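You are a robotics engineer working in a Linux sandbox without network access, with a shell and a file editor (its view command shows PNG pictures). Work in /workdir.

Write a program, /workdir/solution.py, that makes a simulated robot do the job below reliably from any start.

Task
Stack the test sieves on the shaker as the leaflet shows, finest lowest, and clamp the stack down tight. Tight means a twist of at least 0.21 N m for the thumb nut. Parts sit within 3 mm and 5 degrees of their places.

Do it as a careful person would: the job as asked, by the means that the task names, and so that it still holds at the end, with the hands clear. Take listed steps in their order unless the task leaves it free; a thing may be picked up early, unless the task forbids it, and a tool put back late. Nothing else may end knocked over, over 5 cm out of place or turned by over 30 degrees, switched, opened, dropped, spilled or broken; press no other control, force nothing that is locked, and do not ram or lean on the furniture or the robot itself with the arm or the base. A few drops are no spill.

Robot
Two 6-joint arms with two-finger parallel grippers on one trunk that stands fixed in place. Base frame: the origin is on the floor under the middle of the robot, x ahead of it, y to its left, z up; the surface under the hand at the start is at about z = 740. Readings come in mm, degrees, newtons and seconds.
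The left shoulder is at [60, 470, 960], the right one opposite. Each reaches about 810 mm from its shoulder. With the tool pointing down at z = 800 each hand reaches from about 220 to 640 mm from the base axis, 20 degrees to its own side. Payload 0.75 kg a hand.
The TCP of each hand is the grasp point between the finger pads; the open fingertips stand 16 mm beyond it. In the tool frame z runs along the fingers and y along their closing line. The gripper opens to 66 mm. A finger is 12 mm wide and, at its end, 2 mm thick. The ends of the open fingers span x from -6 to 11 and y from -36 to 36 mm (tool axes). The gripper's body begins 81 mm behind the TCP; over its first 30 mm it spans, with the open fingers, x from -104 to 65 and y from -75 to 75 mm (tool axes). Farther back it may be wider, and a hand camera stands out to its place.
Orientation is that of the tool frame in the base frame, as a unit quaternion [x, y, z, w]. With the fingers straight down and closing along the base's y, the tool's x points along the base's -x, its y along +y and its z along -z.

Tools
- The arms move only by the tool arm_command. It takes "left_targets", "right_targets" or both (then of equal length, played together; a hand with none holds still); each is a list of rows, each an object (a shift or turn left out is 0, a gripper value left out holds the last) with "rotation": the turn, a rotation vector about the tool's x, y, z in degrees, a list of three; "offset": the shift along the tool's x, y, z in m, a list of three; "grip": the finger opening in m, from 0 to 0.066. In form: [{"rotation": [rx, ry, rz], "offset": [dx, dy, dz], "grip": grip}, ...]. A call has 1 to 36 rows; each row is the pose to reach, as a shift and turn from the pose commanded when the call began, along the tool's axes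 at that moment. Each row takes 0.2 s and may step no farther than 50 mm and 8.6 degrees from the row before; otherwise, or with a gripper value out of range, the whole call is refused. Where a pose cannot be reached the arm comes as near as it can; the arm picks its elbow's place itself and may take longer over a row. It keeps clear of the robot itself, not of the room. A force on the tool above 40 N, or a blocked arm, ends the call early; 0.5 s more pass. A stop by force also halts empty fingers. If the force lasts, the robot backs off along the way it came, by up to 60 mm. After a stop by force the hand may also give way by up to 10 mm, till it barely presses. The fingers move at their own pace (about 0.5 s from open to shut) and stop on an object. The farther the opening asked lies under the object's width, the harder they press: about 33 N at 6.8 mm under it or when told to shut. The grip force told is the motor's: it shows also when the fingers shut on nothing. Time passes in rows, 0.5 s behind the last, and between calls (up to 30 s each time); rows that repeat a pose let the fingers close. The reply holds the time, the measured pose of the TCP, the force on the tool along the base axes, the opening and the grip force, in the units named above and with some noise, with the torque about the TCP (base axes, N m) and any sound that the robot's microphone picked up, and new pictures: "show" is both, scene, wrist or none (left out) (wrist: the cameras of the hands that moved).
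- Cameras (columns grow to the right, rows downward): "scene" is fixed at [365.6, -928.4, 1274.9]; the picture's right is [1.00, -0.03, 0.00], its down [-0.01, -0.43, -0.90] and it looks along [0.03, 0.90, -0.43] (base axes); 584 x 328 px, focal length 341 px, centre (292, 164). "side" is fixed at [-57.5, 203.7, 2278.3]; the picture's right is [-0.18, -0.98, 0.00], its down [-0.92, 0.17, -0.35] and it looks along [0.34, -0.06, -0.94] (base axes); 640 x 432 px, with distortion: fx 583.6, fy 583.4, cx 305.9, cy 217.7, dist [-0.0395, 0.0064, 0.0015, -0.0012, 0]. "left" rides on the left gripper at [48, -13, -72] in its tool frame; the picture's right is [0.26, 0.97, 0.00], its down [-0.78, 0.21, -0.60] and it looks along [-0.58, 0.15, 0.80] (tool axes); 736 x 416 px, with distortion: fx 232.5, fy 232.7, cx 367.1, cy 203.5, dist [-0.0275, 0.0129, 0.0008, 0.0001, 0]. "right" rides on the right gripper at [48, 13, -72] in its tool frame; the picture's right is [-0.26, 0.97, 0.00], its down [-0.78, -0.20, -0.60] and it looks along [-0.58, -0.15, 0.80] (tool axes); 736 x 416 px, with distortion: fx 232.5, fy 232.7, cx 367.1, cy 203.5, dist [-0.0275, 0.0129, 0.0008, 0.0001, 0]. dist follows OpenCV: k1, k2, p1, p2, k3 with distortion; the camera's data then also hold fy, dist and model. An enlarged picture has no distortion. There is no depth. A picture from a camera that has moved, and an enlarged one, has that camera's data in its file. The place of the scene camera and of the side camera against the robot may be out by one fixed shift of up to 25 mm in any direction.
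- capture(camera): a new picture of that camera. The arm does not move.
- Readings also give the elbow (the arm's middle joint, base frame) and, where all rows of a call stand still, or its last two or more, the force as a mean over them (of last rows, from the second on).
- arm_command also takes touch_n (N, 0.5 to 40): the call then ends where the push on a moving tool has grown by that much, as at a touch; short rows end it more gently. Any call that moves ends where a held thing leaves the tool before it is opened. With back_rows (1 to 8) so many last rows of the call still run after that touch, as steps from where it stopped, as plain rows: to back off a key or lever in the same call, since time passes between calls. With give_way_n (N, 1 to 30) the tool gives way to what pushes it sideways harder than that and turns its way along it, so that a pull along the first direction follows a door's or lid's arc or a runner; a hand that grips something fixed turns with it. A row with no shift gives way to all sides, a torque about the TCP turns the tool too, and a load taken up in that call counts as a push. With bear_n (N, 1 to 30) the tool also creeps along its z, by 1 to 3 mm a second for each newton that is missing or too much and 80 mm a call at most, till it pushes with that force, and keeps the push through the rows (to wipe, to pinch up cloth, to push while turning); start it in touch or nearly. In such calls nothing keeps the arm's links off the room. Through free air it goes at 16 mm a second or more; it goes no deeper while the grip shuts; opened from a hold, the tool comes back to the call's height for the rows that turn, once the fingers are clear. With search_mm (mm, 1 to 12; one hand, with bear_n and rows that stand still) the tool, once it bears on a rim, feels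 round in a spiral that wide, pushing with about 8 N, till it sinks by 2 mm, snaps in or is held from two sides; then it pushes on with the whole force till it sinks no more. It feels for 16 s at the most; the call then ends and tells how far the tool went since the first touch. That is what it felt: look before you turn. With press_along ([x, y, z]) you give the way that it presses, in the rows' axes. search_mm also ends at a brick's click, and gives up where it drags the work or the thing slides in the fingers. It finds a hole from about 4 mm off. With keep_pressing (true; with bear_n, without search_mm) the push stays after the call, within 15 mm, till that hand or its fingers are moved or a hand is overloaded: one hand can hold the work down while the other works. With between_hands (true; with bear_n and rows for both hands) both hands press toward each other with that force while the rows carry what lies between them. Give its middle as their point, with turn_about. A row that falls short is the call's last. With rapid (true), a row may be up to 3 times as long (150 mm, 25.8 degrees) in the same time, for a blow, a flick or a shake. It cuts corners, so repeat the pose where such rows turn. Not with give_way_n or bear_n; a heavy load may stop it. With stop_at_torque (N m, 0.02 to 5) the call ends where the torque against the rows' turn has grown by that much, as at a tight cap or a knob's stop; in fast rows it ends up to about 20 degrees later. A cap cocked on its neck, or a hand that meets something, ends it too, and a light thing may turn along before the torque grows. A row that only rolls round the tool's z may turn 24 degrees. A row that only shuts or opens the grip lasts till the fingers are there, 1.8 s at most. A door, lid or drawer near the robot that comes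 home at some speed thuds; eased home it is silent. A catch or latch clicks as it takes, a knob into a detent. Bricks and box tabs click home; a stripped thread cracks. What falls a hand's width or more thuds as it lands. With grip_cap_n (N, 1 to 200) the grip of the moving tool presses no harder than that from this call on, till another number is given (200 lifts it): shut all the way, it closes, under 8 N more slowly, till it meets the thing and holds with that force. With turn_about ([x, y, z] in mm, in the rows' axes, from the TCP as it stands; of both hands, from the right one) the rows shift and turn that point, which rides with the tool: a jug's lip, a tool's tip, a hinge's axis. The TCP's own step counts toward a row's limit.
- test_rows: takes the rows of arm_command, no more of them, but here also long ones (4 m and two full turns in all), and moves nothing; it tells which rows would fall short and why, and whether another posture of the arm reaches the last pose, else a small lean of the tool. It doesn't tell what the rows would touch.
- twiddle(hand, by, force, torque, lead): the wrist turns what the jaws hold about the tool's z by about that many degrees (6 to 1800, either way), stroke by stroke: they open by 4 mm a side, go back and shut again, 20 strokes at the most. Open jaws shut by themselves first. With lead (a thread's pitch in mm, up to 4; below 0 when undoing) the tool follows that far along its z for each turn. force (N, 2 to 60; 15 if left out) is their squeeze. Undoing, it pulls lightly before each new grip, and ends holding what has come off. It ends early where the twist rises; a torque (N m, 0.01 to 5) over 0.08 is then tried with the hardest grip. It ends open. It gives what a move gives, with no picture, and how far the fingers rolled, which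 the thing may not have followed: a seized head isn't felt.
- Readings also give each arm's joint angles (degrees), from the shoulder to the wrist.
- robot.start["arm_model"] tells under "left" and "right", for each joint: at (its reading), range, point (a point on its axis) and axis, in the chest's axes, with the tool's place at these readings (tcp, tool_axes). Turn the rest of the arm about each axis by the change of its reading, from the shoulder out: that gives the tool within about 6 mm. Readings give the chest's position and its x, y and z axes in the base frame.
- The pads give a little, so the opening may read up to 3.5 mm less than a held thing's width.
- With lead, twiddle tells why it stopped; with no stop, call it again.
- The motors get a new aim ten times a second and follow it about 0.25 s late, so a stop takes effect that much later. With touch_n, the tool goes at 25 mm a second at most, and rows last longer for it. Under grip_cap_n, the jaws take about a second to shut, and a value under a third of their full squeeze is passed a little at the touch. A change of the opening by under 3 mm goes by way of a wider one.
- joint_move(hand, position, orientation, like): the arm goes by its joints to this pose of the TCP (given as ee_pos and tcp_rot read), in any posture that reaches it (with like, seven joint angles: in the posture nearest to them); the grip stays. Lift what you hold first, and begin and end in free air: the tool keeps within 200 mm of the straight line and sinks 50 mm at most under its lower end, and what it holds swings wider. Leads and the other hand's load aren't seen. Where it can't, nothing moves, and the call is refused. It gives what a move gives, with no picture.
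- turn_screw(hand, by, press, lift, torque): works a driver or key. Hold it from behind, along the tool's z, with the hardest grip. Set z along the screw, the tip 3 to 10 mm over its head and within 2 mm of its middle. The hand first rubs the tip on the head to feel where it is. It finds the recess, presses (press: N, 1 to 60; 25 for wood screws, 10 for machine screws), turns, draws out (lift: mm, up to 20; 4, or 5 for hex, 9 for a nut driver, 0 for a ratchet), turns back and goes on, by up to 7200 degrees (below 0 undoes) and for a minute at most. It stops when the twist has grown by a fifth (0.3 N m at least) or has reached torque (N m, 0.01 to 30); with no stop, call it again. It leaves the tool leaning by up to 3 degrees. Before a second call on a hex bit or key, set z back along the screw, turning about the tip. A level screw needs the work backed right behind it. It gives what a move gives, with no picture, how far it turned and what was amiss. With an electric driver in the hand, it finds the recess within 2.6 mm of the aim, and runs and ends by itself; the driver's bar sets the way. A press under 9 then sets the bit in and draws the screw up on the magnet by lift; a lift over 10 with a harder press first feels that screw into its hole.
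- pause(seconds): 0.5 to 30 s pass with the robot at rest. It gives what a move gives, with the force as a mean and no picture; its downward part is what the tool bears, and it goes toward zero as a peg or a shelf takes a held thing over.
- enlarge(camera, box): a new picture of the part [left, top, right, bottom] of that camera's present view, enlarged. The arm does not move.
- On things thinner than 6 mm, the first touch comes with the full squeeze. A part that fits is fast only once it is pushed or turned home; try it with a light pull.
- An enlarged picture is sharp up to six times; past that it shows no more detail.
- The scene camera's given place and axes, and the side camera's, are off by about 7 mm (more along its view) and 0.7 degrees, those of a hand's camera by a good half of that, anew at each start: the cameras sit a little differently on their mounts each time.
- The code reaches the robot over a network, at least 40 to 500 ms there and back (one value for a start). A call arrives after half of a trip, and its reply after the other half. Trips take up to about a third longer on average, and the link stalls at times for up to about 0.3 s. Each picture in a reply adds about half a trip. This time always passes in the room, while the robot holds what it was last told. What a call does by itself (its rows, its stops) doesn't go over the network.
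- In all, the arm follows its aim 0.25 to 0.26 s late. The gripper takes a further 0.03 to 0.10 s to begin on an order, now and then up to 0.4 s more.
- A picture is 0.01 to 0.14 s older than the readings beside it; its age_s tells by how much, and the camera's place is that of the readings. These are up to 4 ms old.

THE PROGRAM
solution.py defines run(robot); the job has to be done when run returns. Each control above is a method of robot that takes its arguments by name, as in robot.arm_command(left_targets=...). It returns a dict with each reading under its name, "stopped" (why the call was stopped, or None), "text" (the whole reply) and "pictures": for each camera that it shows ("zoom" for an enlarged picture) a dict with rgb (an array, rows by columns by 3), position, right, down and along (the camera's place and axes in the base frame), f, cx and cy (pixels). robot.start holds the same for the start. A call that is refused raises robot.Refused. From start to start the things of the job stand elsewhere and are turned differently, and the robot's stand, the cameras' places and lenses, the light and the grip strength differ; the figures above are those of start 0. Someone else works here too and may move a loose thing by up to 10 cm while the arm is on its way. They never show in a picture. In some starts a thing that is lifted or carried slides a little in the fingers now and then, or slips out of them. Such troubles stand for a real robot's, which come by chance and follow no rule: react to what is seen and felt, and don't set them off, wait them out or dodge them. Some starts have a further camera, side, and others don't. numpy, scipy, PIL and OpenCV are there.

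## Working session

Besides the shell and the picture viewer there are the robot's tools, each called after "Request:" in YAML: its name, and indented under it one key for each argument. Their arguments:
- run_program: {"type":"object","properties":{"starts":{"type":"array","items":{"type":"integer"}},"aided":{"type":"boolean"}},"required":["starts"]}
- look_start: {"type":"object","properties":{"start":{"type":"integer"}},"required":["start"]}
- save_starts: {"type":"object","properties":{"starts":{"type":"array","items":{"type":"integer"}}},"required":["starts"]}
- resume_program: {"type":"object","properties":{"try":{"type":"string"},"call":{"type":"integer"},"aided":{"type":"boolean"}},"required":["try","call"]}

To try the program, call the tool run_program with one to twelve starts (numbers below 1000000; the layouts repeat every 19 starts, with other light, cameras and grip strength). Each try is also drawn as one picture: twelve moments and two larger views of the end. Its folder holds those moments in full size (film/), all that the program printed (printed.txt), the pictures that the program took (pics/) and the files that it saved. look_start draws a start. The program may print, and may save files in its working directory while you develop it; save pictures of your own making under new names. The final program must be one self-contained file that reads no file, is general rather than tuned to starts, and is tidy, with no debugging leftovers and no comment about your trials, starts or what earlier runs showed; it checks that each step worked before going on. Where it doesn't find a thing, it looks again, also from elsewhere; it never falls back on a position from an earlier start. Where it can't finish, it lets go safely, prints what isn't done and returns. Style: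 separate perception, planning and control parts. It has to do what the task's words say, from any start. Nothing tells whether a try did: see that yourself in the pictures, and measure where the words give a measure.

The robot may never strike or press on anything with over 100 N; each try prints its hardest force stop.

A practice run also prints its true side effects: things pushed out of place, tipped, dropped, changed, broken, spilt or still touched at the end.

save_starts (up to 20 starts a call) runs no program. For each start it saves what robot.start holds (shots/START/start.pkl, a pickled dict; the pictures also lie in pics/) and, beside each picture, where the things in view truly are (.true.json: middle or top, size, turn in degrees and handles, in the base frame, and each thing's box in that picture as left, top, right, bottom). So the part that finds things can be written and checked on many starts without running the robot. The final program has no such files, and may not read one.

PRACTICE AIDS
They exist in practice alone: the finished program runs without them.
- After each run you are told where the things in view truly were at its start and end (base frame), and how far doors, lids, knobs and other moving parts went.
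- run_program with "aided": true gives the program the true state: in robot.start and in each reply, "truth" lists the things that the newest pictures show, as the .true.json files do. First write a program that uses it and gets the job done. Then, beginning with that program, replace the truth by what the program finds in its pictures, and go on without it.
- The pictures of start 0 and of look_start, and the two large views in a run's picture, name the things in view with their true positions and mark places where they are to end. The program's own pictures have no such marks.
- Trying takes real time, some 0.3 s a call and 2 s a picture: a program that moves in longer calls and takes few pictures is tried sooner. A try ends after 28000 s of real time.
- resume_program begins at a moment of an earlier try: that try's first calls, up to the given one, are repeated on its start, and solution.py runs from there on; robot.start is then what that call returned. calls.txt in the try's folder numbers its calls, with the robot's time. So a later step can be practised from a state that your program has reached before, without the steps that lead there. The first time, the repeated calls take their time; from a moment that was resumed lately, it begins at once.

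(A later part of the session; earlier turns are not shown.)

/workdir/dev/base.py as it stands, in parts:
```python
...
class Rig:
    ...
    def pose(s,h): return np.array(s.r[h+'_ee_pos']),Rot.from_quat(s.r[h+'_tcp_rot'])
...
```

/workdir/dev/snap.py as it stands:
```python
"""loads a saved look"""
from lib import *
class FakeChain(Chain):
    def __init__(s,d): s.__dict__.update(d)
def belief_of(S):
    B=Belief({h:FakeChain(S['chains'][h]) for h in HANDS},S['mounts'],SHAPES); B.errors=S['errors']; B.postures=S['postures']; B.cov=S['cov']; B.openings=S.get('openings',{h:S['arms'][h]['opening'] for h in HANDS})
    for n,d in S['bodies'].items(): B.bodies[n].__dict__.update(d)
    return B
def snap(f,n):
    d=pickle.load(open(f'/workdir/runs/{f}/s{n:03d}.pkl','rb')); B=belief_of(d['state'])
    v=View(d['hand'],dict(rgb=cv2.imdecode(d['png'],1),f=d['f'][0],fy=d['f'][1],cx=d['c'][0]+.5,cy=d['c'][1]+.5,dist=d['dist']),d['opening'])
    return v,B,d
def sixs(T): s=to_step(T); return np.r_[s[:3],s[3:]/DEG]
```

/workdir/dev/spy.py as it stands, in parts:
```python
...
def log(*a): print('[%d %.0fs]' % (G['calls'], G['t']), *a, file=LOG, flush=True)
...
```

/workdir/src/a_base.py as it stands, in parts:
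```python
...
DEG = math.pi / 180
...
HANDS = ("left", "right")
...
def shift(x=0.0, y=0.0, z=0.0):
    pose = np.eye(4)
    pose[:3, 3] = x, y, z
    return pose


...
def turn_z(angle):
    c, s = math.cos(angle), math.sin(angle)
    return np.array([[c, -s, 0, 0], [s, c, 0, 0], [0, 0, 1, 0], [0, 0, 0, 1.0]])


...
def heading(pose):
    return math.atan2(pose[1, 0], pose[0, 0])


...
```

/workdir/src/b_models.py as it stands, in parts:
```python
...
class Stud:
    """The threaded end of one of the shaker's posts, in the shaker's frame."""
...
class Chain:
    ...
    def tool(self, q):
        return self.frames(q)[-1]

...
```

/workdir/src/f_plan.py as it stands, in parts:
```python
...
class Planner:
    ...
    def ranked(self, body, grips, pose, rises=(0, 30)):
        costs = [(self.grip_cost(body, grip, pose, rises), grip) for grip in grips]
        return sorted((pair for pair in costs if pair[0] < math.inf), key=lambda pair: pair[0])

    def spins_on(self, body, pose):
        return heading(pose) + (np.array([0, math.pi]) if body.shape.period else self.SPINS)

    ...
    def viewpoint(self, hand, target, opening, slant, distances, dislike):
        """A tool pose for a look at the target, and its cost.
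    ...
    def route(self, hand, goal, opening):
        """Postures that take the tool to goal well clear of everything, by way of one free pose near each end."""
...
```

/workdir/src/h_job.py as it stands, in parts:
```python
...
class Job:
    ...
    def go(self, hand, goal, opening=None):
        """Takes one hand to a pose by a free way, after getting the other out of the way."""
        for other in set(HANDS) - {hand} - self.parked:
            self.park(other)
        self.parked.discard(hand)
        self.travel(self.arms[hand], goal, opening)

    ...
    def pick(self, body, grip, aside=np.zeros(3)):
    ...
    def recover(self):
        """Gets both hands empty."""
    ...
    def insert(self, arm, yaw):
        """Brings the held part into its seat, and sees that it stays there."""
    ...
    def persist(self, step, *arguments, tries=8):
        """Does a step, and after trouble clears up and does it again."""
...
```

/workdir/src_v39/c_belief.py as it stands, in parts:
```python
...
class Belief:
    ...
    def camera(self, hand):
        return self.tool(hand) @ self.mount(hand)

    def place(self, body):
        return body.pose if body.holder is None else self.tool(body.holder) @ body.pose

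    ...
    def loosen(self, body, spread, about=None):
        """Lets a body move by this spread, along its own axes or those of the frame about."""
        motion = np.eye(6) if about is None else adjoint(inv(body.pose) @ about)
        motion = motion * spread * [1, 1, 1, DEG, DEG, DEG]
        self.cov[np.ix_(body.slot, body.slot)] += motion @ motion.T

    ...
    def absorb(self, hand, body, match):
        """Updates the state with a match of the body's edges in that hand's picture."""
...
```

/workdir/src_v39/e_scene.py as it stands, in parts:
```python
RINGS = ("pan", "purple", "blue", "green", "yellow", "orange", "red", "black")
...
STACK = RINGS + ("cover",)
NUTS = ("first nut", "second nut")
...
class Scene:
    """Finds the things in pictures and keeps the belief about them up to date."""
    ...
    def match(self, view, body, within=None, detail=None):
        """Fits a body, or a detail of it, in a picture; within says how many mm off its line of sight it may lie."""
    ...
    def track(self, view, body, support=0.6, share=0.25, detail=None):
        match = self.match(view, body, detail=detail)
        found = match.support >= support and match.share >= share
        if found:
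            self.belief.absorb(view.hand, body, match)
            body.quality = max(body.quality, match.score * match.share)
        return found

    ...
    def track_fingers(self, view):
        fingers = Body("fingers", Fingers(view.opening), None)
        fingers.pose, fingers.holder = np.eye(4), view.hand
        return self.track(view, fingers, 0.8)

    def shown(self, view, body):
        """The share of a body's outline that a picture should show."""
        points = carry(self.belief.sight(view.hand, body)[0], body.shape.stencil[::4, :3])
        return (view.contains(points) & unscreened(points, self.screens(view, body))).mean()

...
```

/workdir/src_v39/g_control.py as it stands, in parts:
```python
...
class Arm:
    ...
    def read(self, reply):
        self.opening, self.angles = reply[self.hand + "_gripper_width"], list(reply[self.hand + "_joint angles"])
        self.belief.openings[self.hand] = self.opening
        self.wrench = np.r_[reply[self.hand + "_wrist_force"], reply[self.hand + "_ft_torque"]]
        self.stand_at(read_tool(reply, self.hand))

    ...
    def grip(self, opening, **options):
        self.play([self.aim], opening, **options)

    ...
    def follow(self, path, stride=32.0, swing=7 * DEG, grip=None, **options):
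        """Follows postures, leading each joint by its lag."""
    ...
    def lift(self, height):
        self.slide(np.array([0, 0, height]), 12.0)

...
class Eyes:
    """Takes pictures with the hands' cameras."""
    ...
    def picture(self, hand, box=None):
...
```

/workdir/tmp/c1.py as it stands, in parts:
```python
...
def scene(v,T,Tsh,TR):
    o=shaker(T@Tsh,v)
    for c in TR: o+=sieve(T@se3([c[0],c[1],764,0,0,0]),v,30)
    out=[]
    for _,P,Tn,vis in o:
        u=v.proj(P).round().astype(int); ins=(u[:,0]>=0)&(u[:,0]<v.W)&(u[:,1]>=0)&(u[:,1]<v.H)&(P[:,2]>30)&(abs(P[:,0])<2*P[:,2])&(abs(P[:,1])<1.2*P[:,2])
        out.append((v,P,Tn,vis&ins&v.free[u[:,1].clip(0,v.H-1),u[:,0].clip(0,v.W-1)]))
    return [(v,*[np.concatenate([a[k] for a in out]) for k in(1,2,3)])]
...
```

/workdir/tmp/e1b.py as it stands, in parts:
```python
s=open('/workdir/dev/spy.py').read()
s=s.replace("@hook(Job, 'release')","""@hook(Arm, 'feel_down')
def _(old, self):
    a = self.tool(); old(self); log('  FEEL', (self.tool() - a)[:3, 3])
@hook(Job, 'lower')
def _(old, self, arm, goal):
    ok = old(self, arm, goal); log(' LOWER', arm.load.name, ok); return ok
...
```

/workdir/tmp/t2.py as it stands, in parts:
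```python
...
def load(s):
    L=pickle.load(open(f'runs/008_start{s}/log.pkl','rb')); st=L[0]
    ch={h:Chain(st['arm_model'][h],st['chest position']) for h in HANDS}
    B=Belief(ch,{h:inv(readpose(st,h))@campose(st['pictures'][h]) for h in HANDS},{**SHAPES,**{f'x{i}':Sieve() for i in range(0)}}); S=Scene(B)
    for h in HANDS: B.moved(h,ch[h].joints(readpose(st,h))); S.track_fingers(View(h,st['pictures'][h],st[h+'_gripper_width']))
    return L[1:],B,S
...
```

```bash
cd /workdir; cat > tmp/w2.py <<'E'
import sys; sys.path.insert(0,'/workdir/dev')
from snap import *
import glob,re
for f in sys.argv[1:]:
    f=f.split('/')[-1]
    L=open(f'/workdir/runs/{f}/log.txt').read()
    groups={}
    for p in sorted(glob.glob(f'/workdir/runs/{f}/s[0-9]*.pkl'))[60:]:
        n=int(p[-7:-4]); v,B,d=snap(f,n)
        if not B.bodies['cover'].placed: continue
        if 0 not in groups: groups[0]=[(inv(B.bodies['shaker'].pose)@B.bodies['cover'].pose)[:2,3]]
        sc=Scene(B); sh=B.bodies['shaker']
        if sc.shown(v,B.bodies['cover'])<.25: continue
        ok=sc.track(v,sh,0.7,0.04)
        for y in (-78,78): sc.track(v,sh,0.7,0.15,Stud(y))
        b=B.bodies['cover']; B.loosen(b,(3,3,0,0,0,0)); m=sc.match(v,b)
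        if m.share>.3 and m.support>.7:
            B.absorb(v.hand,b,m); st=1+B.bodies['yoke'].placed+len(d['state']['job']['tight'])
            groups.setdefault(st,[]).append((inv(sh.pose)@b.pose)[:2,3])
    print(f,*['%d: %s±%.1f(%d)'%(k,np.median(g,0).round(1),np.std(g,0).max(),len(g)) for k,g in groups.items()], re.findall(r'MOVE yoke  (\w+) twist 0 (lean \S+)',L)[-1:], 'FEEL' if re.search(r'FEEL \[[^\]]*-[12]\d\.',L) else '',flush=True)
E
python tmp/w2.py runs/041_* runs/039_*
```

```text
041_start100 0: [0.6 0.7]±0.0(1) 1: [0.9 0.4]±0.4(7) 2: [1.4 0.3]±0.4(9) 3: [0.8 0.8]±0.2(4) [('left', 'lean 8')] 
041_start102 0: [0.2 0.6]±0.0(1) 1: [0.2 1. ]±0.4(7) 2: [0.2 0.9]±0.3(11) 3: [0.1 1.3]±0.2(5) [('left', 'lean 16')] 
041_start103 0: [-0.4 -0.2]±0.0(1) 1: [-0.9 -0.1]±1.0(8) 2: [-0.9 -0.6]±0.2(11) 3: [-1.2 -0.1]±0.1(4) [('left', 'lean 30')] 
041_start104 [] 
041_start105 0: [-1.4 -0.1]±0.0(1) 1: [-1.8 -0.2]±0.4(4) 2: [-2.4 -0.4]±0.6(6) 3: [-2.3 -0.6]±0.1(4) [('left', 'lean -46')] 
041_start108 0: [-0.5 -0.8]±0.0(1) 1: [-1.1 -1.8]±0.8(6) 2: [-0.1 -3.2]±0.6(10) 3: [-0.5 -3.4]±0.4(4) [('left', 'lean -46')] FEEL
041_start110 0: [ 0.1 -0.6]±0.0(1) 1: [ 0.  -1.3]±0.7(4) 2: [-3.4  0.1]±0.0(1) 3: [ 0.2 -1. ]±0.2(4) [('left', 'lean 35')] FEEL
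041_start111 [] 
041_start113 0: [-0.1 -0.5]±0.0(1) 1: [-0.8 -1.5]±0.4(4) 2: [-0.6 -1.6]±0.4(11) 3: [-0.9 -1.4]±0.1(4) [('left', 'lean -46')] FEEL
041_start98 0: [0.3 0.1]±0.0(1) 1: [0.4 0.2]±0.6(13) 2: [ 0.6 -0. ]±0.4(5) 3: [0.3 0.5]±0.1(4) [('left', 'lean -32')] 
041_start99 0: [ 1.3 -0.6]±0.0(1) 1: [ 1.4 -0.9]±0.9(4) 2: [ 1.7 -0.5]±0.3(10) 3: [ 1.3 -0.4]±0.1(5) [('left', 'lean 30')] 
039_start36 0: [-0.3 -0.5]±0.0(1) 1: [-0.3 -0.6]±0.4(4) 2: [-0.3 -1. ]±0.1(4) 3: [-0.1 -0.5]±0.1(4) [('left', 'lean 35')] 
039_start38 0: [ 0.2 -1.2]±0.0(1) 1: [ 0.5 -1.3]±0.7(9) 2: [ 0.3 -0.9]±0.3(9) 3: [ 0.6 -1.2]±0.0(1) [('left', 'lean 24')] 
039_start39 0: [ 0.8 -0.8]±0.0(1) 1: [ 0.5 -0.9]±0.2(4) 2: [ 0.7 -1.1]±0.2(10) 3: [ 0.7 -0.8]±0.2(3) [('left', 'lean 30')] 
039_start40 0: [-0.1  0.1]±0.0(1) 1: [0.  0.4]±1.0(9) 2: [-0.1  0.1]±0.2(7) 3: [-0.1  0.2]±0.1(4) [('left', 'lean 0')] 
039_start44 0: [ 0.3 -0.5]±0.0(1) 1: [ 0.2 -0.8]±0.4(4) 2: [ 0.6 -0.9]±0.1(10) 3: [ 0.5 -0.5]±0.0(1) [('left', 'lean 30')] FEEL
039_start49 0: [ 0.1 -0.8]±0.0(1) 1: [-0.4 -0.9]±0.2(5) 2: [-0.1 -0.8]±0.2(10) 3: [-0.1 -0.5]±0.2(4) [('left', 'lean 35')] 
039_start50 0: [-0.6 -0.1]±0.0(1) 1: [-0.6 -0.1]±0.3(7) 2: [-0.4 -0.3]±0.3(12) 3: [-0.7  0.4]±0.1(4) [('left', 'lean 30')] 
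039_start52 0: [ 0.6 -0. ]±0.0(1) 1: [ 1.5 -0.1]±0.6(9) 2: [ 1.4 -0.4]±0.2(7) 3: [ 1.9 -0.4]±0.1(2) [('left', 'lean 16')] 
```

```bash
cd /workdir; python - <<'E'
import json
t=json.load(open('tmp/truth9.json'))
print(type(t)); 
for x in (t if isinstance(t,list) else t.get('things',t))[:14]: print(x)
E
cat dev/lib.py | head -30; cat dev/build.py; cat dev/t_rake2.py; ls dev; cat tmp/mockA.txt | tail -12
```

```text
<class 'list'>
{'name': 'catch pan', 'centre': [490.0, 422.0, 752.0], 'size': [77.0, 77.0, 24.0], 'yaw': 13.0, 'tilt': 0, 'foot_top_z': [740.0, 764.0], 'box': [227, 122, 237, 142]}
{'name': 'test sieve', 'centre': [412.0, -94.0, 752.0], 'size': [77.0, 77.0, 24.0], 'yaw': -10.0, 'tilt': 0, 'foot_top_z': [740.0, 764.0], 'box': [315, 243, 342, 273]}
{'name': 'test sieve', 'centre': [334.0, 219.0, 752.0], 'size': [77.0, 77.0, 24.0], 'yaw': 173.0, 'tilt': 0, 'foot_top_z': [740.0, 764.0], 'box': [216, 181, 245, 207]}
{'name': 'test sieve', 'centre': [513.0, -415.0, 752.0], 'size': [77.0, 77.0, 24.0], 'yaw': -51.0, 'tilt': 0, 'foot_top_z': [740.0, 764.0], 'box': [437, 317, 476, 354]}
{'name': 'test sieve', 'centre': [520.0, 300.0, 752.0], 'size': [77.0, 77.0, 24.0], 'yaw': 34.0, 'tilt': 0, 'foot_top_z': [740.0, 764.0]}
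{'name': 'test sieve', 'centre': [630.0, -256.0, 752.0], 'size': [77.0, 77.0, 24.0], 'yaw': -102.0, 'tilt': 0, 'foot_top_z': [740.0, 764.0], 'box': [423, 243, 456, 274]}
{'name': 'test sieve', 'centre': [359.0, 406.0, 752.0], 'size': [77.0, 77.0, 24.0], 'yaw': -151.0, 'tilt': 0, 'foot_top_z': [740.0, 764.0], 'box': [191, 141, 218, 164]}
{'name': 'test sieve', 'centre': [597.0, -88.0, 752.0], 'size': [77.0, 77.0, 24.0], 'yaw': -9.0, 'tilt': 0, 'foot_top_z': [740.0, 764.0], 'box': [367, 207, 398, 235]}
{'name': 'sieve cover', 'centre': [535.0, 568.0, 753.0], 'size': [77.0, 77.0, 27.0], 'yaw': 93.0, 'tilt': 0, 'foot_top_z': [740.0, 767.0], 'box': [220, 101, 241, 112]}
{'name': 'clamp yoke', 'centre': [340.0, -369.0, 747.0], 'size': [190.0, 24.0, 14.0], 'yaw': 65.0, 'tilt': 0, 'foot_top_z': [740.0, 754.0], 'box': [362, 322, 403, 416]}
{'name': 'thumb nut', 'centre': [340.0, 14.0, 749.0], 'size': [32.0, 32.0, 18.0], 'yaw': -59.0, 'tilt': 0, 'foot_top_z': [740.0, 758.0]}
{'name': 'thumb nut', 'centre': [311.0, 134.0, 749.0], 'size': [32.0, 32.0, 18.0], 'yaw': -84.0, 'tilt': 0, 'foot_top_z': [740.0, 758.0], 'box': [233, 213, 246, 225]}
"""loads the source modules into one namespace for offline work"""
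import glob,pickle,json,sys
def source(upto='z'):
    return ''.join(open(f).read() for f in sorted(glob.glob('/workdir/src/*.py')) if f.split('/')[-1][0]<=upto)
exec(compile(source(),'src','exec'),globals())
np.set_printoptions(precision=2,suppress=True,linewidth=200)
def campose(p):
    T=np.eye(4); T[:3,:3]=Rotation.from_matrix(np.c_[p['right'],p['down'],p['along']]).as_matrix(); T[:3,3]=p['position']; return T
def readpose(r,h):
    T=np.eye(4); T[:3,:3]=Rotation.from_quat(r[h+'_tcp_rot']).as_matrix(); T[:3,3]=r[h+'_ee_pos']; return T
def truth(s):
    T={}
    for f in glob.glob(f'/workdir/shots/{s%19}/pics/*.true.json'):
        for t in json.load(open(f))['things']: T[(t['name'],tuple(t['centre']))]=t
    return list(T.values())
def overlay(view,items,sc=1,gamma=.7):
    im=cv2.resize(((view.rgb[:,:,::-1]/255.)**gamma*255).astype(np.uint8),None,fx=sc,fy=sc,interpolation=cv2.INTER_CUBIC)
    for P,col in items:
        for u in (view.project(P)+.5)*sc-.5:
            if abs(u).max()<1e4:
                x,y=int(round(u[0])),int(round(u[1]))
                if sc>1: cv2.circle(im,(x,y),1,col,-1)
                else: cv2.rectangle(im,(x,y),(x+1,y),col,-1)
    return im
def sheet(L,n,name='/workdir/tmp/a.png'):
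    h=max(i.shape[0] for i in L); w=max(i.shape[1] for i in L)
    L=[cv2.copyMakeBorder(i,0,h-i.shape[0],0,w-i.shape[1],0) for i in L]
    while len(L)%n: L.append(L[0]*0)
    cv2.imwrite(name,np.vstack([np.hstack(L[i:i+n]) for i in range(0,len(L),n)]))
"""build.py [extra.py]: joins the modules, and a development tail, into solution.py"""
import sys,glob
s=''.join(open(f).read() for f in sorted(glob.glob('/workdir/src/*.py'))).rstrip()+'\n'
for f in sys.argv[1:]: s+='\n\n'+open('/workdir/dev/'+f).read()
open('/workdir/solution.py','w').write(s); compile(s,'s','exec'); print(len(s.splitlines()),'lines')
def main(robot):
    job = Job(robot)
    for hand in HANDS: job.scene.track_fingers(job.eyes.lenses[hand])
    job.persist(job.survey, job.bodies.values(), tries=2)
    black = job.bodies['black']
    try: job.persist(job.rake_out, black, tries=2)
    except Trouble as e: print(e)
    print(black.pose[:3, 3])
    job.persist(job.park, 'right')
base.py
build.py
e1.py
e2.py
e3.py
e4.py
ed.py
kin0.py
l1.py
lib.py
mock.py
n1.py
n2.py
n3.py
n4.py
off.py
ov.py
r1.py
r2.py
r3.py
r4.py
snap.py
spy.py
t_fetch.py
t_hang.py
t_rake.py
t_rake2.py
x1.py
x2.py
x3.py
x4.py
x5.py
61 L4 ok odd 0 worst 5 52s 
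62 L5 ok odd 0 worst 5 82s 
63 L6 ok odd 0 worst 5 66s 
64 L7 ok odd 0 worst 6 65s 
65 L8 ok odd 0 worst 4 50s 
66 L9 ok odd 0 worst 5 78s 
67 L10 ok odd 0 worst 11 64s 
68 L11 ok odd 0 worst 7 71s 
69 L12 ok odd 0 worst 5 81s 
70 L13 ok odd 0 worst 11 59s 
71 L14 ok odd 0 worst 4 72s 
72 L15 ok odd 0 worst 6 60s 
```

```bash
cd /workdir; cat > dev/t_drop.py <<'E'
def main(robot):
    job = Job(robot); rng = np.random.default_rng(int(abs(robot.start['left_ee_pos'][0]) * 100))
    for hand in HANDS: job.scene.track_fingers(job.eyes.lenses[hand])
    job.persist(job.survey, job.bodies.values(), tries=2)
    k = int(rng.integers(0, 4)); sh = job.shaker
    for name in STACK[:k]: job.persist(job.stack, job.bodies[name])
    job.studs = {NUTS[0]: -78, NUTS[1]: 78}
    for name in NUTS + STACK[k:] + ('yoke',):
        body = job.bodies[name]
        try:
            job.recover()
            if body.pose is None: continue
            level = rng.integers(k, 9) if name in RINGS[1:] else 0
            seat = sh.pose @ shift(z=6.5 + 18 * (level + 1)) if name in RINGS else sh.pose @ shift(z=172) if name == 'cover' else job.seat(body, 90 * DEG if name == 'yoke' else 0)
            body.label_known = False
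            grips = job.planner.grips(body.shape, job.planner.spins_on(body, seat))
            move = job.planner.move(body, seat, job.planner.ranked(body, grips, seat, (0, body.shape.entry + 16)))
            if not move or move.spot is not None: continue
            arm, yaw = job.arms[move.grip.hand], heading(body.pose) + move.turn
            job.pick(body, move.grip)
            goal = shift(z=body.shape.entry + 20) @ seat @ turn_z(yaw - heading(seat)) @ inv(body.pose)
            path = job.planner.route(arm.hand, goal, arm.opening)
            at = np.array([(inv(sh.pose) @ job.belief.tool(arm.hand, q) @ body.pose)[:3, 3] for q in path])
            r = min(body.shape.radius, 40) * .8
            over = np.flatnonzero((abs(at[:, 0]) < 72 + r) & (abs(at[:, 1]) < 107 + r) & (norm(at[:, :2], axis=1) > (0 if level == k and name in RINGS else 15)))
            i = rng.choice(over)
            arm.follow(path[:i + 1]); arm.grip(body.shape.opening); where = job.belief.place(body)
            arm.load = body.pose = body.holder = None; body.placed = True
            robot.pause(seconds=2); arm.lift(25)
            target = np.r_[where[:2, 3], 780]; eyes = []; seen = {}
            for _ in range(3):
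                options = {hand: job.planner.viewpoint(hand, target, 4, 25 * DEG, (260, 300), lambda eye: sum(9 for o in eyes if norm(eye - o) < 100) + (hand != arm.hand)) for hand in HANDS}
                hand = min(HANDS, key=lambda hand: options[hand][0])
                if options[hand][1] is None: break
                job.go(hand, options[hand][1], 4); v = job.eyes.picture(hand, Eyes.AHEAD); job.scene.track(v, sh, .8, .2); eyes.append(job.belief.camera(hand)[:3, 3])
            robot.capture(camera='scene')
            log('DROP', name, 'from', at[i], 'looks', G['n'], [(t['name'], t['centre'], t['tilt']) for t in G['truth'] if abs(t['centre'][0] - sh.pose[0, 3]) < 200 and abs(t['centre'][1] - sh.pose[1, 3]) < 220 and 'size' in t and t['size'][2] < 100 and 'tilt' in t])
        except Trouble as e: log('TROUBLE', e)
E
python dev/build.py spy.py t_drop.py
```

```text
2263 lines
```

Request:
run_program:
  starts: [0,1,2,3,4,6]
  aided: true

```text
start 0: the program ran to its end; ended at 343 s after 221 calls; force stops 0; side effects: sieve on the floor; sieve is still touched; picture: runs/042_start0/film.png
truly, at the start (base frame, mm): catch pan middle [408.0, 396.0, 752.0], turned 129.0 degrees; test sieve middle [492.0, -106.0, 752.0], turned -23.0 degrees; test sieve middle [334.0, 263.0, 752.0], turned -137.0 degrees; test sieve middle [561.0, -237.0, 752.0], turned 145.0 degrees; test sieve middle [585.0, 254.0, 752.0], turned -15.0 degrees; test sieve middle [380.0, -232.0, 752.0], turned 4.0 degrees; test sieve middle [461.0, 272.0, 752.0], turned -30.0 degrees; test sieve middle [341.0, 77.0, 752.0], turned -62.0 degrees; sieve cover middle [550.0, 438.0, 753.0], turned 21.0 degrees; clamp yoke middle [444.0, -385.0, 747.0], turned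 144.0 degrees; thumb nut middle [621.0, 72.0, 749.0], turned -150.0 degrees; thumb nut middle [302.0, -266.0, 749.0], turned -118.0 degrees
truly, at the end (base frame, mm): catch pan middle [490.0, 90.0, 798.0], turned 25.0 degrees; test sieve middle [490.0, 89.0, 816.0], turned -91.0 degrees; test sieve middle [353.0, 135.0, 752.0], turned -142.0 degrees; test sieve middle [285.0, 81.0, 12.0], turned 134.0 degrees; test sieve middle [625.0, 286.0, 752.0], turned -79.0 degrees; test sieve middle [170.0, 3.0, 83.0], turned 150.0 degrees; test sieve middle [339.0, 121.0, 776.0], turned -90.0 degrees; test sieve middle [298.0, 68.0, 752.0], turned -58.0 degrees; sieve cover middle [499.0, 396.0, 753.0], turned -81.0 degrees; clamp yoke middle [444.0, -385.0, 747.0], turned 144.0 degrees; thumb nut middle [621.0, 72.0, 749.0], turned -150.0 degrees; thumb nut middle [302.0, -266.0, 749.0], turned -118.0 degrees

start 1: the program ran to its end; ended at 545 s after 296 calls; force stops 0; side effects: sieve on the floor; sieve on the floor; picture: runs/042_start1/film.png
truly, at the start (base frame, mm): catch pan middle [561.0, 424.0, 752.0], turned -82.0 degrees; test sieve middle [433.0, -159.0, 752.0], turned -3.0 degrees; test sieve middle [402.0, 238.0, 752.0], turned -73.0 degrees; test sieve middle [536.0, -298.0, 752.0], turned -116.0 degrees; test sieve middle [589.0, 242.0, 752.0], turned 178.0 degrees; test sieve middle [331.0, -304.0, 752.0], turned -87.0 degrees; test sieve middle [419.0, 382.0, 752.0], turned 171.0 degrees; test sieve middle [639.0, -103.0, 752.0], turned 55.0 degrees; sieve cover middle [459.0, 537.0, 753.0], turned 42.0 degrees; clamp yoke middle [464.0, -491.0, 747.0], turned -19.0 degrees; thumb nut middle [372.0, -10.0,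 749.0], turned -112.0 degrees; thumb nut middle [348.0, 107.0, 749.0], turned -180.0 degrees
truly, at the end (base frame, mm): catch pan middle [489.0, 40.0, 798.0], turned -155.0 degrees; test sieve middle [489.0, 41.0, 816.0], turned -88.0 degrees; test sieve middle [490.0, 40.0, 834.0], turned 91.0 degrees; test sieve middle [490.0, -443.0, 752.0], turned -95.0 degrees; test sieve middle [588.0, 534.0, 752.0], turned 24.0 degrees; test sieve middle [-2420.0, -3283.0, 12.0], turned 150.0 degrees; test sieve middle [382.0, 118.0, 778.0], turned 91.0 degrees; test sieve middle [188.0, 475.0, 12.0], turned -104.0 degrees; sieve cover middle [348.0, 30.0, 753.0], turned -32.0 degrees; clamp yoke middle [464.0, -492.0, 747.0], turned -18.0 degrees; thumb nut middle [490.0, -38.0, 988.0], turned -83.0 degrees; thumb nut middle [420.0, 118.0, 789.0], turned -179.0 degrees; sieve leaflet middle [778.0, 285.0, 873.0], turned -94.0 degrees

start 2: the program ran to its end; ended at 421 s after 226 calls; force stops 0; side effects: sieve on the floor; sieve on the floor; sieve nut1 on the floor; sieve is still touched; sieve lid was dropped, not set down; sieve nut0 was dropped, not set down; picture: runs/042_start2/film.png
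truly, at the start (base frame, mm): catch pan middle [529.0, 547.0, 752.0], turned -15.0 degrees; test sieve middle [345.0, 2.0, 752.0], turned -102.0 degrees; test sieve middle [447.0, 427.0, 752.0], turned 150.0 degrees; test sieve middle [556.0, -125.0, 752.0], turned -99.0 degrees; test sieve middle [589.0, 408.0, 752.0], turned 153.0 degrees; test sieve middle [352.0, -109.0, 752.0], turned -99.0 degrees; test sieve middle [405.0, 563.0, 752.0], turned 121.0 degrees; test sieve middle [463.0, -1.0, 752.0], turned 2.0 degrees; sieve cover middle [578.0, 681.0, 753.0], turned 101.0 degrees; clamp yoke middle [413.0, -275.0, 747.0], turned 69.0 degrees; thumb nut middle [315.0, 209.0, 749.0], turned 157.0 degrees; thumb nut middle [307.0, 304.0, 749.0], turned 69.0 degrees
truly, at the end (base frame, mm): catch pan middle [490.0, 190.0, 798.0], turned -109.0 degrees; test sieve middle [464.0, 191.0, 822.0], turned -84.0 degrees; test sieve middle [465.0, 198.0, 844.0], turned 57.0 degrees; test sieve middle [556.0, -125.0, 752.0], turned -99.0 degrees; test sieve middle [464.0, 192.0, 864.0], turned 126.0 degrees; test sieve middle [92.0, 133.0, 84.0], turned 150.0 degrees; test sieve middle [237.0, 482.0, 12.0], turned -1.0 degrees; test sieve middle [330.0, 23.0, 752.0], turned -135.0 degrees; sieve cover middle [515.0, 676.0, 753.0], turned 69.0 degrees; clamp yoke middle [413.0, -275.0, 747.0], turned 69.0 degrees; thumb nut middle [305.0, 108.0, 749.0], turned 103.0 degrees; thumb nut middle [998.0, 305.0, 9.0], turned 80.0 degrees; sieve leaflet middle [805.0, 507.0, 873.0], turned -93.0 degrees

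start 3: the program ran to its end; ended at 449 s after 248 calls; force stops 0; side effects: sieve nut0 on the floor; sieve nut0 was dropped, not set down; sieve lid was dropped, not set down; sieve nut1 was dropped, not set down; picture: runs/042_start3/film.png
truly, at the start (base frame, mm): catch pan middle [501.0, 372.0, 752.0], turned 35.0 degrees; test sieve middle [379.0, -148.0, 752.0], turned 30.0 degrees; test sieve middle [349.0, 175.0, 752.0], turned 37.0 degrees; test sieve middle [698.0, -174.0, 752.0], turned -161.0 degrees; test sieve middle [607.0, 190.0, 752.0], turned -119.0 degrees; test sieve middle [413.0, -315.0, 752.0], turned -46.0 degrees; test sieve middle [340.0, 414.0, 752.0], turned -72.0 degrees; test sieve middle [536.0, -167.0, 752.0], turned 149.0 degrees; sieve cover middle [462.0, 505.0, 753.0], turned 129.0 degrees; clamp yoke middle [588.0, -385.0, 747.0], turned 24.0 degrees; thumb nut middle [331.0, -47.0, 749.0], turned 71.0 degrees; thumb nut middle [354.0, 50.0, 749.0], turned 173.0 degrees
truly, at the end (base frame, mm): catch pan middle [490.0, 40.0, 798.0], turned -85.0 degrees; test sieve middle [278.0, 68.0, 752.0], turned 91.0 degrees; test sieve middle [323.0, 89.0, 766.0], turned 86.0 degrees; test sieve middle [319.0, -26.0, 752.0], turned -150.0 degrees; test sieve middle [465.0, 225.0, 752.0], turned -142.0 degrees; test sieve middle [492.0, -330.0, 752.0], turned -46.0 degrees; test sieve middle [323.0, 116.0, 775.0], turned -176.0 degrees; test sieve middle [376.0, 30.0, 752.0], turned 66.0 degrees; sieve cover middle [536.0, 504.0, 753.0], turned -46.0 degrees; clamp yoke middle [588.0, -385.0, 747.0], turned 24.0 degrees; thumb nut middle [-1330.0, -5270.0, 16.0], turned -96.0 degrees; thumb nut middle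 [338.0, 88.0, 749.0], turned -156.0 degrees; sieve leaflet middle [801.0, 252.0, 873.0], turned -99.0 degrees

start 4: the program ran to its end; ended at 406 s after 217 calls; force stops 0; side effects: sieve pan was dropped, not set down; sieve nut1 was dropped, not set down; sieve lid was dropped, not set down; picture: runs/042_start4/film.png
truly, at the start (base frame, mm): catch pan middle [573.0, 351.0, 752.0], turned 81.0 degrees; test sieve middle [291.0, 99.0, 752.0], turned -125.0 degrees; test sieve middle [343.0, 441.0, 752.0], turned 53.0 degrees; test sieve middle [373.0, -80.0, 752.0], turned 95.0 degrees; test sieve middle [586.0, 241.0, 752.0], turned -23.0 degrees; test sieve middle [445.0, -310.0, 752.0], turned 90.0 degrees; test sieve middle [445.0, 251.0, 752.0], turned -116.0 degrees; test sieve middle [636.0, -135.0, 752.0], turned -128.0 degrees; sieve cover middle [528.0, 486.0, 753.0], turned 72.0 degrees; clamp yoke middle [423.0, -469.0, 747.0], turned 35.0 degrees; thumb nut middle [323.0, 194.0, 749.0], turned -132.0 degrees; thumb nut middle [482.0, -159.0, 749.0], turned 89.0 degrees
truly, at the end (base frame, mm):

start 6: the program ran to its end; ended at 456 s after 215 calls; force stops 0; side effects: sieve on the floor; sieve nut1 on the floor; sieve is still touched; picture: runs/042_start6/film.png
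truly, at the start (base frame, mm): catch pan middle [578.0, 234.0, 752.0], turned -61.0 degrees; test sieve middle [412.0, -146.0, 752.0], turned -138.0 degrees; test sieve middle [447.0, 265.0, 752.0], turned -170.0 degrees; test sieve middle [584.0, -241.0, 752.0], turned -5.0 degrees; test sieve middle [332.0, 69.0, 752.0], turned -71.0 degrees; test sieve middle [374.0, -273.0, 752.0], turned -97.0 degrees; test sieve middle [340.0, 268.0, 752.0], turned -178.0 degrees; test sieve middle [629.0, -107.0, 752.0], turned 138.0 degrees; sieve cover middle [556.0, 516.0, 753.0], turned 57.0 degrees; clamp yoke middle [496.0, -358.0, 747.0], turned -4.0 degrees; thumb nut middle [602.0, 30.0, 749.0], turned -158.0 degrees; thumb nut middle [291.0, -52.0, 749.0], turned -120.0 degrees
truly, at the end (base frame, mm): catch pan middle [490.0, 40.0, 798.0], turned 46.0 degrees; test sieve middle [418.0, -91.0, 772.0], turned -156.0 degrees; test sieve middle [238.0, 360.0, 12.0], turned -102.0 degrees; test sieve middle [118.0, -10.0, 177.0], turned 114.0 degrees; test sieve middle [309.0, 68.0, 752.0], turned -58.0 degrees; test sieve middle [329.0, 59.0, 771.0], turned 81.0 degrees; test sieve middle [287.0, 28.0, 777.0], turned -60.0 degrees; test sieve middle [620.0, -54.0, 752.0], turned 148.0 degrees; sieve cover middle [626.0, 434.0, 758.0], turned -102.0 degrees; clamp yoke middle [496.0, -358.0, 747.0], turned -4.0 degrees; thumb nut middle [602.0, 30.0, 749.0], turned -158.0 degrees; thumb nut middle [1586.0, 560.0, 9.0], turned -101.0 degrees; sieve leaflet middle [754.0, 322.0, 873.0], turned -92.0 degrees
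```

```bash
cd /workdir; python - <<'E'
import re,ast,glob
for f in sorted(glob.glob('runs/042_*')):
    prev=set(); print(f)
    for l in open(f+'/log.txt'):
        if 'TROUBLE' in l: print('   ',l.strip()[:150])
        if ' DROP ' in l:
            a,b=l.split(' [(') if ' [(' in l else (l,'')
            T=ast.literal_eval('[('+b) if b else []
            new=[t for t in T if (t[0],tuple(t[1])) not in prev]; prev|={(t[0],tuple(t[1])) for t in T}
            print(a.strip()[a.index('DROP')+5:], [(t[0].split()[-1],[int(x) for x in t[1]],t[2]) for t in new if t[2] or t[1][2]>753])
E
```

```text
runs/042_start0
blue from [-66.76  -0.67 197.33] looks 25 [('pan', [490, 90, 798], 0), ('sieve', [490, 89, 816], 0), ('sieve', [386, 113, 771], 40)]
green from [-73.16 -48.61 252.08] looks 31 []
yellow from [ 18.47  93.23 257.78] looks 37 [('sieve', [625, 286, 752], 180)]
orange from [-80.15  -0.78 165.52] looks 43 []
red from [-74.37  22.53 127.79] looks 49 [('sieve', [339, 119, 776], 180)]
black from [-96.53  -9.   102.19] looks 55 [('sieve', [339, 121, 776], 180)]
cover from [ 12.13 123.32 260.05] looks 61 []
runs/042_start1
first nut from [  0.06 -77.99 236.  ] looks 35 [('pan', [490, 40, 798], 0), ('sieve', [489, 40, 816], 0), ('sieve', [490, 40, 834], 0), ('nut', [490, -38, 988], 0)]
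second nut from [-68.55  78.36 247.89] looks 41 [('nut', [420, 118, 789], 0)]
green from [ -36.53 -116.82  251.73] looks 47 []
yellow from [ 21.77 105.68 255.16] looks 53 []
orange from [-77.59 -61.82 132.98] looks 59 []
red from [-65.88 117.93 168.91] looks 65 [('sieve', [418, 106, 810], 0)]
black from [ 43.14 -88.21 241.95] looks 71 [('pan', [489, 40, 798], 0), ('sieve', [489, 41, 816], 0), ('sieve', [489, 41, 834], 0)]
cover from [-28.4  28.4 257.8] looks 77 [('sieve', [382, 118, 778], 67)]
runs/042_start2
first nut from [-54.69 -78.44 245.3 ] looks 17 [('pan', [490, 190, 798], 0)]
second nut from [-13.84  77.65 238.58] looks 23 []
purple from [-26.58  -0.04 202.83] looks 29 [('sieve', [465, 191, 822], 0)]
blue from [-21.37  14.85  82.5 ] looks 35 [('sieve', [469, 205, 846], 0)]
yellow from [-25.45  19.27 244.47] looks 41 [('sieve', [464, 191, 822], 0), ('sieve', [467, 206, 846], 0), ('sieve', [464, 207, 867], 15)]
orange from [-66.64  -0.28 161.33] looks 47 [('sieve', [465, 198, 844], 23), ('sieve', [464, 192, 864], 30)]
red from [-64.86 100.23 176.83] looks 53 []
black from [ -81.19 -134.1    96.07] looks 59 [('sieve', [330, 23, 752], 180)]
cover from [-51.1  117.03 236.47] looks 65 []
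runs/042_start3
first nut from [-53.16 -83.61 192.39] looks 18 [('pan', [490, 40, 798], 0)]
second nut from [ -0.16  77.5  236.  ] looks 24 []
purple from [-66.34  -0.08 107.32] looks 30 [('sieve', [327, 64, 766], 27)]
blue from [-91.34  63.75  79.34] looks 36 [('sieve', [315, 51, 762], 18), ('sieve', [331, 102, 773], 140)]
green from [-100.48  -34.25  241.88] looks 42 [('sieve', [326, 87, 766], 157)]
yellow from [-49.22  76.79 256.91] looks 48 [('sieve', [440, 171, 772], 44)]
    [177 318s] TROUBLE the orange is not where it was
red from [-69.78  76.53 142.41] looks 56 [('sieve', [325, 87, 766], 157), ('sieve', [324, 115, 775], 134)]
black from [-36.93   0.37 167.91] looks 62 [('sieve', [323, 89, 766], 157), ('sieve', [323, 116, 775], 134)]
cover from [  3.53 123.68 265.37] looks 68 []
runs/042_start4
first nut from [-10.84 -88.46 242.78] looks 11 []
    [40 75s] TROUBLE the second nut is not where it was
pan from [-26.62 100.63 257.03] looks 19 []
purple from [-83.81   1.51 188.9 ] looks 25 []
    [83 152s] TROUBLE the blue is not where it was
green from [-97.2  -24.81  97.38] looks 33 []
yellow from [-18.68 134.43 255.9 ] looks 39 [('sieve', [449, 191, 766], 27)]
orange from [-97.89  -0.1  184.73] looks 45 [('sieve', [349, 123, 761], 17)]
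red from [-84.91  50.92 160.3 ] looks 51 []
black from [-48.69 -37.09 253.05] looks 57 []
cover from [-20.93  41.72 257.17] looks 63 [('cover', [362, -131, 753], 180)]
runs/042_start6
second nut from [-82.44  65.28 247.43] looks 18 [('pan', [490, 40, 798], 0)]
purple from [ -70.72 -134.77   69.27] looks 24 [('sieve', [418, -91, 772], 44)]
blue from [-75.69  57.17 193.09] looks 30 []
green from [-94.06 -15.06 253.94] looks 36 []
    [128 269s] TROUBLE the yellow is not where it was
orange from [-77.83 -16.78 170.36] looks 44 [('sieve', [342, 50, 768], 153)]
red from [-73.35   0.06 187.15] looks 50 [('sieve', [329, 59, 771], 147)]
black from [  67.89 -124.19  242.75] looks 56 []
cover from [ 18.69 113.95 256.16] looks 62 []
```

```bash
cd /workdir; cp -r src src_v41; cat dev/mock.py; cat dev/ed.py; cat tmp/mock/55.txt | tail -30 | cut -c1-200
```

```text
"""mock.py first last [helper moves]: the whole job on an ideal robot, to find dead ends of the planner"""
import sys,time,copy,traceback; sys.path.insert(0,'/workdir/dev')
from lib import *
names=list(STACK)+['yoke']+list(NUTS)
W={}; OUT=[]; V=int(__import__('os').environ.get('V',0))
def log(*a):
    OUT.append(' '.join(map(str,a)))
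    if V: print(*a,flush=True)
def hook(cls,name):
    def deco(f):
        old=getattr(cls,name); setattr(cls,name,lambda self,*a,**k:f(old,self,*a,**k))
    return deco
class Robot:
    class Refused(Exception): pass
def arrive(arm):
    arm.q=arm.plan; arm.belief.moved(arm.hand,arm.q); arm.aim_known=True; W['calls']+=1
    if arm.chain.room(arm.q)<-6*DEG and W['room']>-6: log('  LIMIT',arm.hand,arm.q/DEG)
    W['room']=arm.chain.room(arm.q)/DEG
@hook(Arm,'play')
def _(old,self,aims,grip=None,**o):
    self.shut=self.shut if grip is None else grip==0
    if grip is not None: self.opening=self.belief.openings[self.hand]=grip if grip or not self.load else self.opening
    arrive(self)
Arm.glide=lambda self,aim:arrive(self)
Arm.feel_down=lambda self:None
@hook(Eyes,'picture')
def _(old,self,hand,box=None):
    v=copy.copy(self.lenses[hand])
    if box is not None:
        k=v.size[0]/(box[2]-box[0]); v.focal=v.focal*k; v.centre=(v.centre-box[:2])*k
    return v
def there(body): return norm(W['true'][body.name][:2,3]-body.pose[:2,3])<(45 if W.get('raked')==body.name else 15)
def helper(job,body):
    rng=W['rng']; P=job.planner; old=W['true'][body.name]; keep={n:b.pose for n,b in job.bodies.items()}
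    for n in names:
        if not job.bodies[n].placed and not job.bodies[n].holder: job.bodies[n].pose=W['true'][n]
    back,P.backdrop=P.backdrop,None
    for _ in range(200):
        new=shift(*rng.uniform(50,100)*toward(rng.uniform(0,7)))@old
        pts=carry(new,body.shape.stencil[:,:3])*(1,1,0)+(0,0,746)
        if pts[:,0].min()>255 and (pts[:,0].max()<690 or new[1,3]<keep['shaker'][1,3]) and P.gap(pts,(body,))>10: W['true'][body.name]=new; log('HELPER',body.name,old[:2,3],'->',new[:2,3]); break
    P.backdrop=back
    for n,p in keep.items(): job.bodies[n].pose=p
@hook(Job,'approach')
def _(old,self,body,*a):
    if body.name in W['victims'] and W['rng'].random()<.8: W['victims'].remove(body.name); helper(self,body)
    old(self,body,*a)
@hook(Scene,'track')
def _(old,self,view,body,*a,**k):
    if body.name in ('shaker','fingers') or body.placed or body.holder: return True
    if not there(body): return False
    body.pose=body.pose.copy(); body.pose[:2,3]=W['true'][body.name][:2,3]; return True
@hook(Scene,'track_load')
def _(old,self,view,body):
    W['held']+=1
    if W['held']==2 and W['rng'].random()<.08:
        s=W['rng'].normal(size=6)*(2,.3,2,1.5*DEG,5*DEG,2*DEG); body.pose=Fingers.pinch@to_pose(s)@inv(Fingers.pinch)@body.pose; log('SLIP',body.name)
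    return True
@hook(Job,'hold')
def _(old,self,arm,body,pose,doubt):
    old(self,arm,body,pose@to_pose(W['rng'].normal(size=6)*(.7,.7,.7,.7*DEG,.7*DEG,.5*DEG)),doubt); arm.opening=self.belief.openings[arm.hand]=body.shape.width-.5; W['held']=0
@hook(Job,'release')
def _(old,self,arm,rest,spread):
    W['true'][arm.load.name]=rest; return old(self,arm,rest,spread)
@hook(Belief,'assume')
def _(old,self,body,pose,spread,holder=None):
    if spread[0]==18: W['true'][body.name]=shift(*W['rng'].normal(size=2)*5)@pose; W['raked']=body.name
    old(self,body,pose,spread,holder)
@hook(Scene,'sweep')
def _(old,self,view):
    for n in ['shaker']+names:
        b=self.bodies[n]
        if b.placed or b.holder or n!='shaker' and self.bodies['shaker'].pose is None: continue
        if b.pose is not None and self.shown(view,b)>.8 and not there(b): b.pose=None
        if b.pose is None:
            b.pose=W['true'][n]; b.label_known=False
            if n in RINGS: b.pose=upright(*b.pose[:3,3])
            if self.shown(view,b)<(.4 if n=='shaker' else .7): b.pose=None
@hook(Scene,'read_label')
def _(old,self,view,body):
    if W['rng'].random()<.8: body.pose=W['true'][body.name]; body.label_known=True
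Job.gap_under=lambda self,arm,nut:0.
Job.tighten=lambda self,*a:.5
@hook(Planner,'move')
def _(old,self,body,*a):
    m=old(self,body,*a)
    if not m: return log('NOMOVE',body.name,body.pose[:2,3])
    g=m.grip; W['worst']=max(W['worst'],m.cost)
    log('MOVE',body.name,body.pose[:2,3],g.hand,'twist %.0f lean %.0f spin %.0f turn %.0f cost %.1f'%(g.twist/DEG,g.lean/DEG,g.spin/DEG,wrap(m.turn)/DEG,m.cost),None if m.spot is None else m.spot[:2,3]); return m
for _n in ('move_away','hook_out','rake_out'):
    def _h(old,self,body,_n=_n):
        p=body.pose[:2,3]; r=old(self,body)
        if r is not False: log(_n.upper(),body.name,p,'->',None if body.pose is None else body.pose[:2,3])
        return r
    hook(Job,_n)(_h)
@hook(Job,'persist')
def _(old,self,step,*a,**k):
    def logged(*a):
        try: return step(*a)
        except Trouble as e:
            fr=[f.name for f in traceback.extract_tb(e.__traceback__) if f.name not in('<lambda>','_','_h','logged')]
            log('TROUBLE',e,'@','>'.join(fr)); raise
    return old(self,logged,*a,**k)
@hook(Job,'recover')
def _(old,self):
    try: old(self)
    except Trouble as e: log('TROUBLE in recover',e); raise
def trial(seed,moves):
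    s=seed%19; rng=np.random.default_rng(seed); OUT.clear()
    r=Robot(); r.start=pickle.load(open(f'/workdir/shots/{s}/start.pkl','rb'))
    T=json.load(open(f'/workdir/tmp/truth{s}.json')); sh=pickle.load(open('/workdir/tmp/shakers.pkl','rb'))[s]
    off=shift(*rng.normal(size=2)*4)
    true={'shaker':off@upright(round((sh[0]-40)/50)*50+40,round((sh[1]-40)/50)*50+40,785.5)}
    for n,t in zip(names,T): true[n]=off@upright(*t['centre'][:2],740+SHAPES[n].height,(t['yaw']+(90 if n in RINGS else 0))*DEG)
    W.clear(); W.update(true=true,rng=rng,calls=0,room=0,held=0,worst=0,victims=list(rng.choice(names,moves,replace=False)))
    job=Job(r)
    for h in HANDS: job.belief.errors[h][:24]=rng.normal(size=24)*Belief.SPREAD[:24]*.8
    t=time.process_time(); res='ok'
    try: job.begin(); job.build(); job.clamp(); [job.persist(job.park,h,tries=3) for h in HANDS]
    except Trouble as e: res='FAIL '+str(e)
    except Exception: res='CRASH '+traceback.format_exc()[-400:]
    odd=[l for l in OUT if l.startswith(('TROUBLE','  LIMIT')) and 'not where it was' not in l]
    print(seed,'L%d'%s,res,'odd',len(odd),'worst %.0f'%W['worst'],'%.0fs'%(time.process_time()-t),sorted(set(odd))[:3] or '',flush=True)
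    open(f'/workdir/tmp/mock/{seed}.txt','w').write('\n'.join(OUT)+'\n')
    return job
if __name__=='__main__':
    for seed in range(int(sys.argv[1]),int(sys.argv[2])): trial(seed,int(sys.argv[3]) if len(sys.argv)>3 else 3)
def sub(p,a,b):
    p='/workdir/src/'+p if '/' not in p else '/workdir/'+p; s=open(p).read(); assert a in s,(p,a); open(p,'w').write(s.replace(a,b))
def cut(p,a,b,new):
    p='/workdir/src/'+p if '/' not in p else '/workdir/'+p; s=open(p).read(); i=s.index(a); j=s.index(b,i+1) if b else len(s); open(p,'w').write(s[:i]+new+s[j:])
SLIP pan
MOVE purple [ 465.37 -111.9 ] left twist 90 lean 42 spin 579 turn 36 cost 4.6 None
MOVE blue [435.37 252.1 ] left twist -90 lean -10 spin 57 turn 138 cost 2.0 None
HELPER blue [435.37 252.1 ] -> [370.01 188.82]
TROUBLE the blue is not where it was @ stack>take>pick>approach>come_down>find_again
MOVE blue [370.01 188.82] left twist -90 lean -10 spin 57 turn 138 cost 2.0 None
MOVE green [ 619.37 -202.9 ] right twist -90 lean 7 spin 510 turn 15 cost 3.2 [358.37  44.1 ]
MOVE green [358.04  43.81] left twist 90 lean 14 spin 210 turn -15 cost 1.6 None
SLIP green
MOVE yellow [589.37 282.1 ] left twist 90 lean 21 spin 129 turn 111 cost 2.0 None
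MOVE orange [ 450.37 -257.9 ] right twist -90 lean 48 spin 163 turn -28 cost 6.4 None
MOVE red [488.37 415.1 ] left twist 90 lean 21 spin 324 turn -99 cost 1.9 None
MOVE black [670.37 -71.9 ] right twist 90 lean 42 spin 284 turn 91 cost 7.2 [358.37  -6.9 ]
HELPER black [670.37 -71.9 ] -> [670.01   0.46]
TROUBLE the black is not where it was @ stack>take>pick>approach>come_down>find_again
NOMOVE black [670.01   0.46]
TROUBLE no free way to draw the black out @ stack>take>fetch>rake_out>raking
NOMOVE black [670.01   0.46]
TROUBLE no free way to draw the black out @ stack>take>fetch>rake_out>raking
NOMOVE black [670.01   0.46]
TROUBLE no free way to draw the black out @ stack>take>fetch>rake_out>raking
NOMOVE black [670.01   0.46]
TROUBLE no free way to draw the black out @ stack>take>fetch>rake_out>raking
NOMOVE black [670.01   0.46]
TROUBLE no free way to draw the black out @ stack>take>fetch>rake_out>raking
SLIP yoke
NOMOVE black [670.01   0.46]
TROUBLE no free way to draw the black out @ stack>take>fetch>rake_out>raking
NOMOVE black [670.01   0.46]
TROUBLE no free way to draw the black out @ stack>take>fetch>rake_out>raking
```

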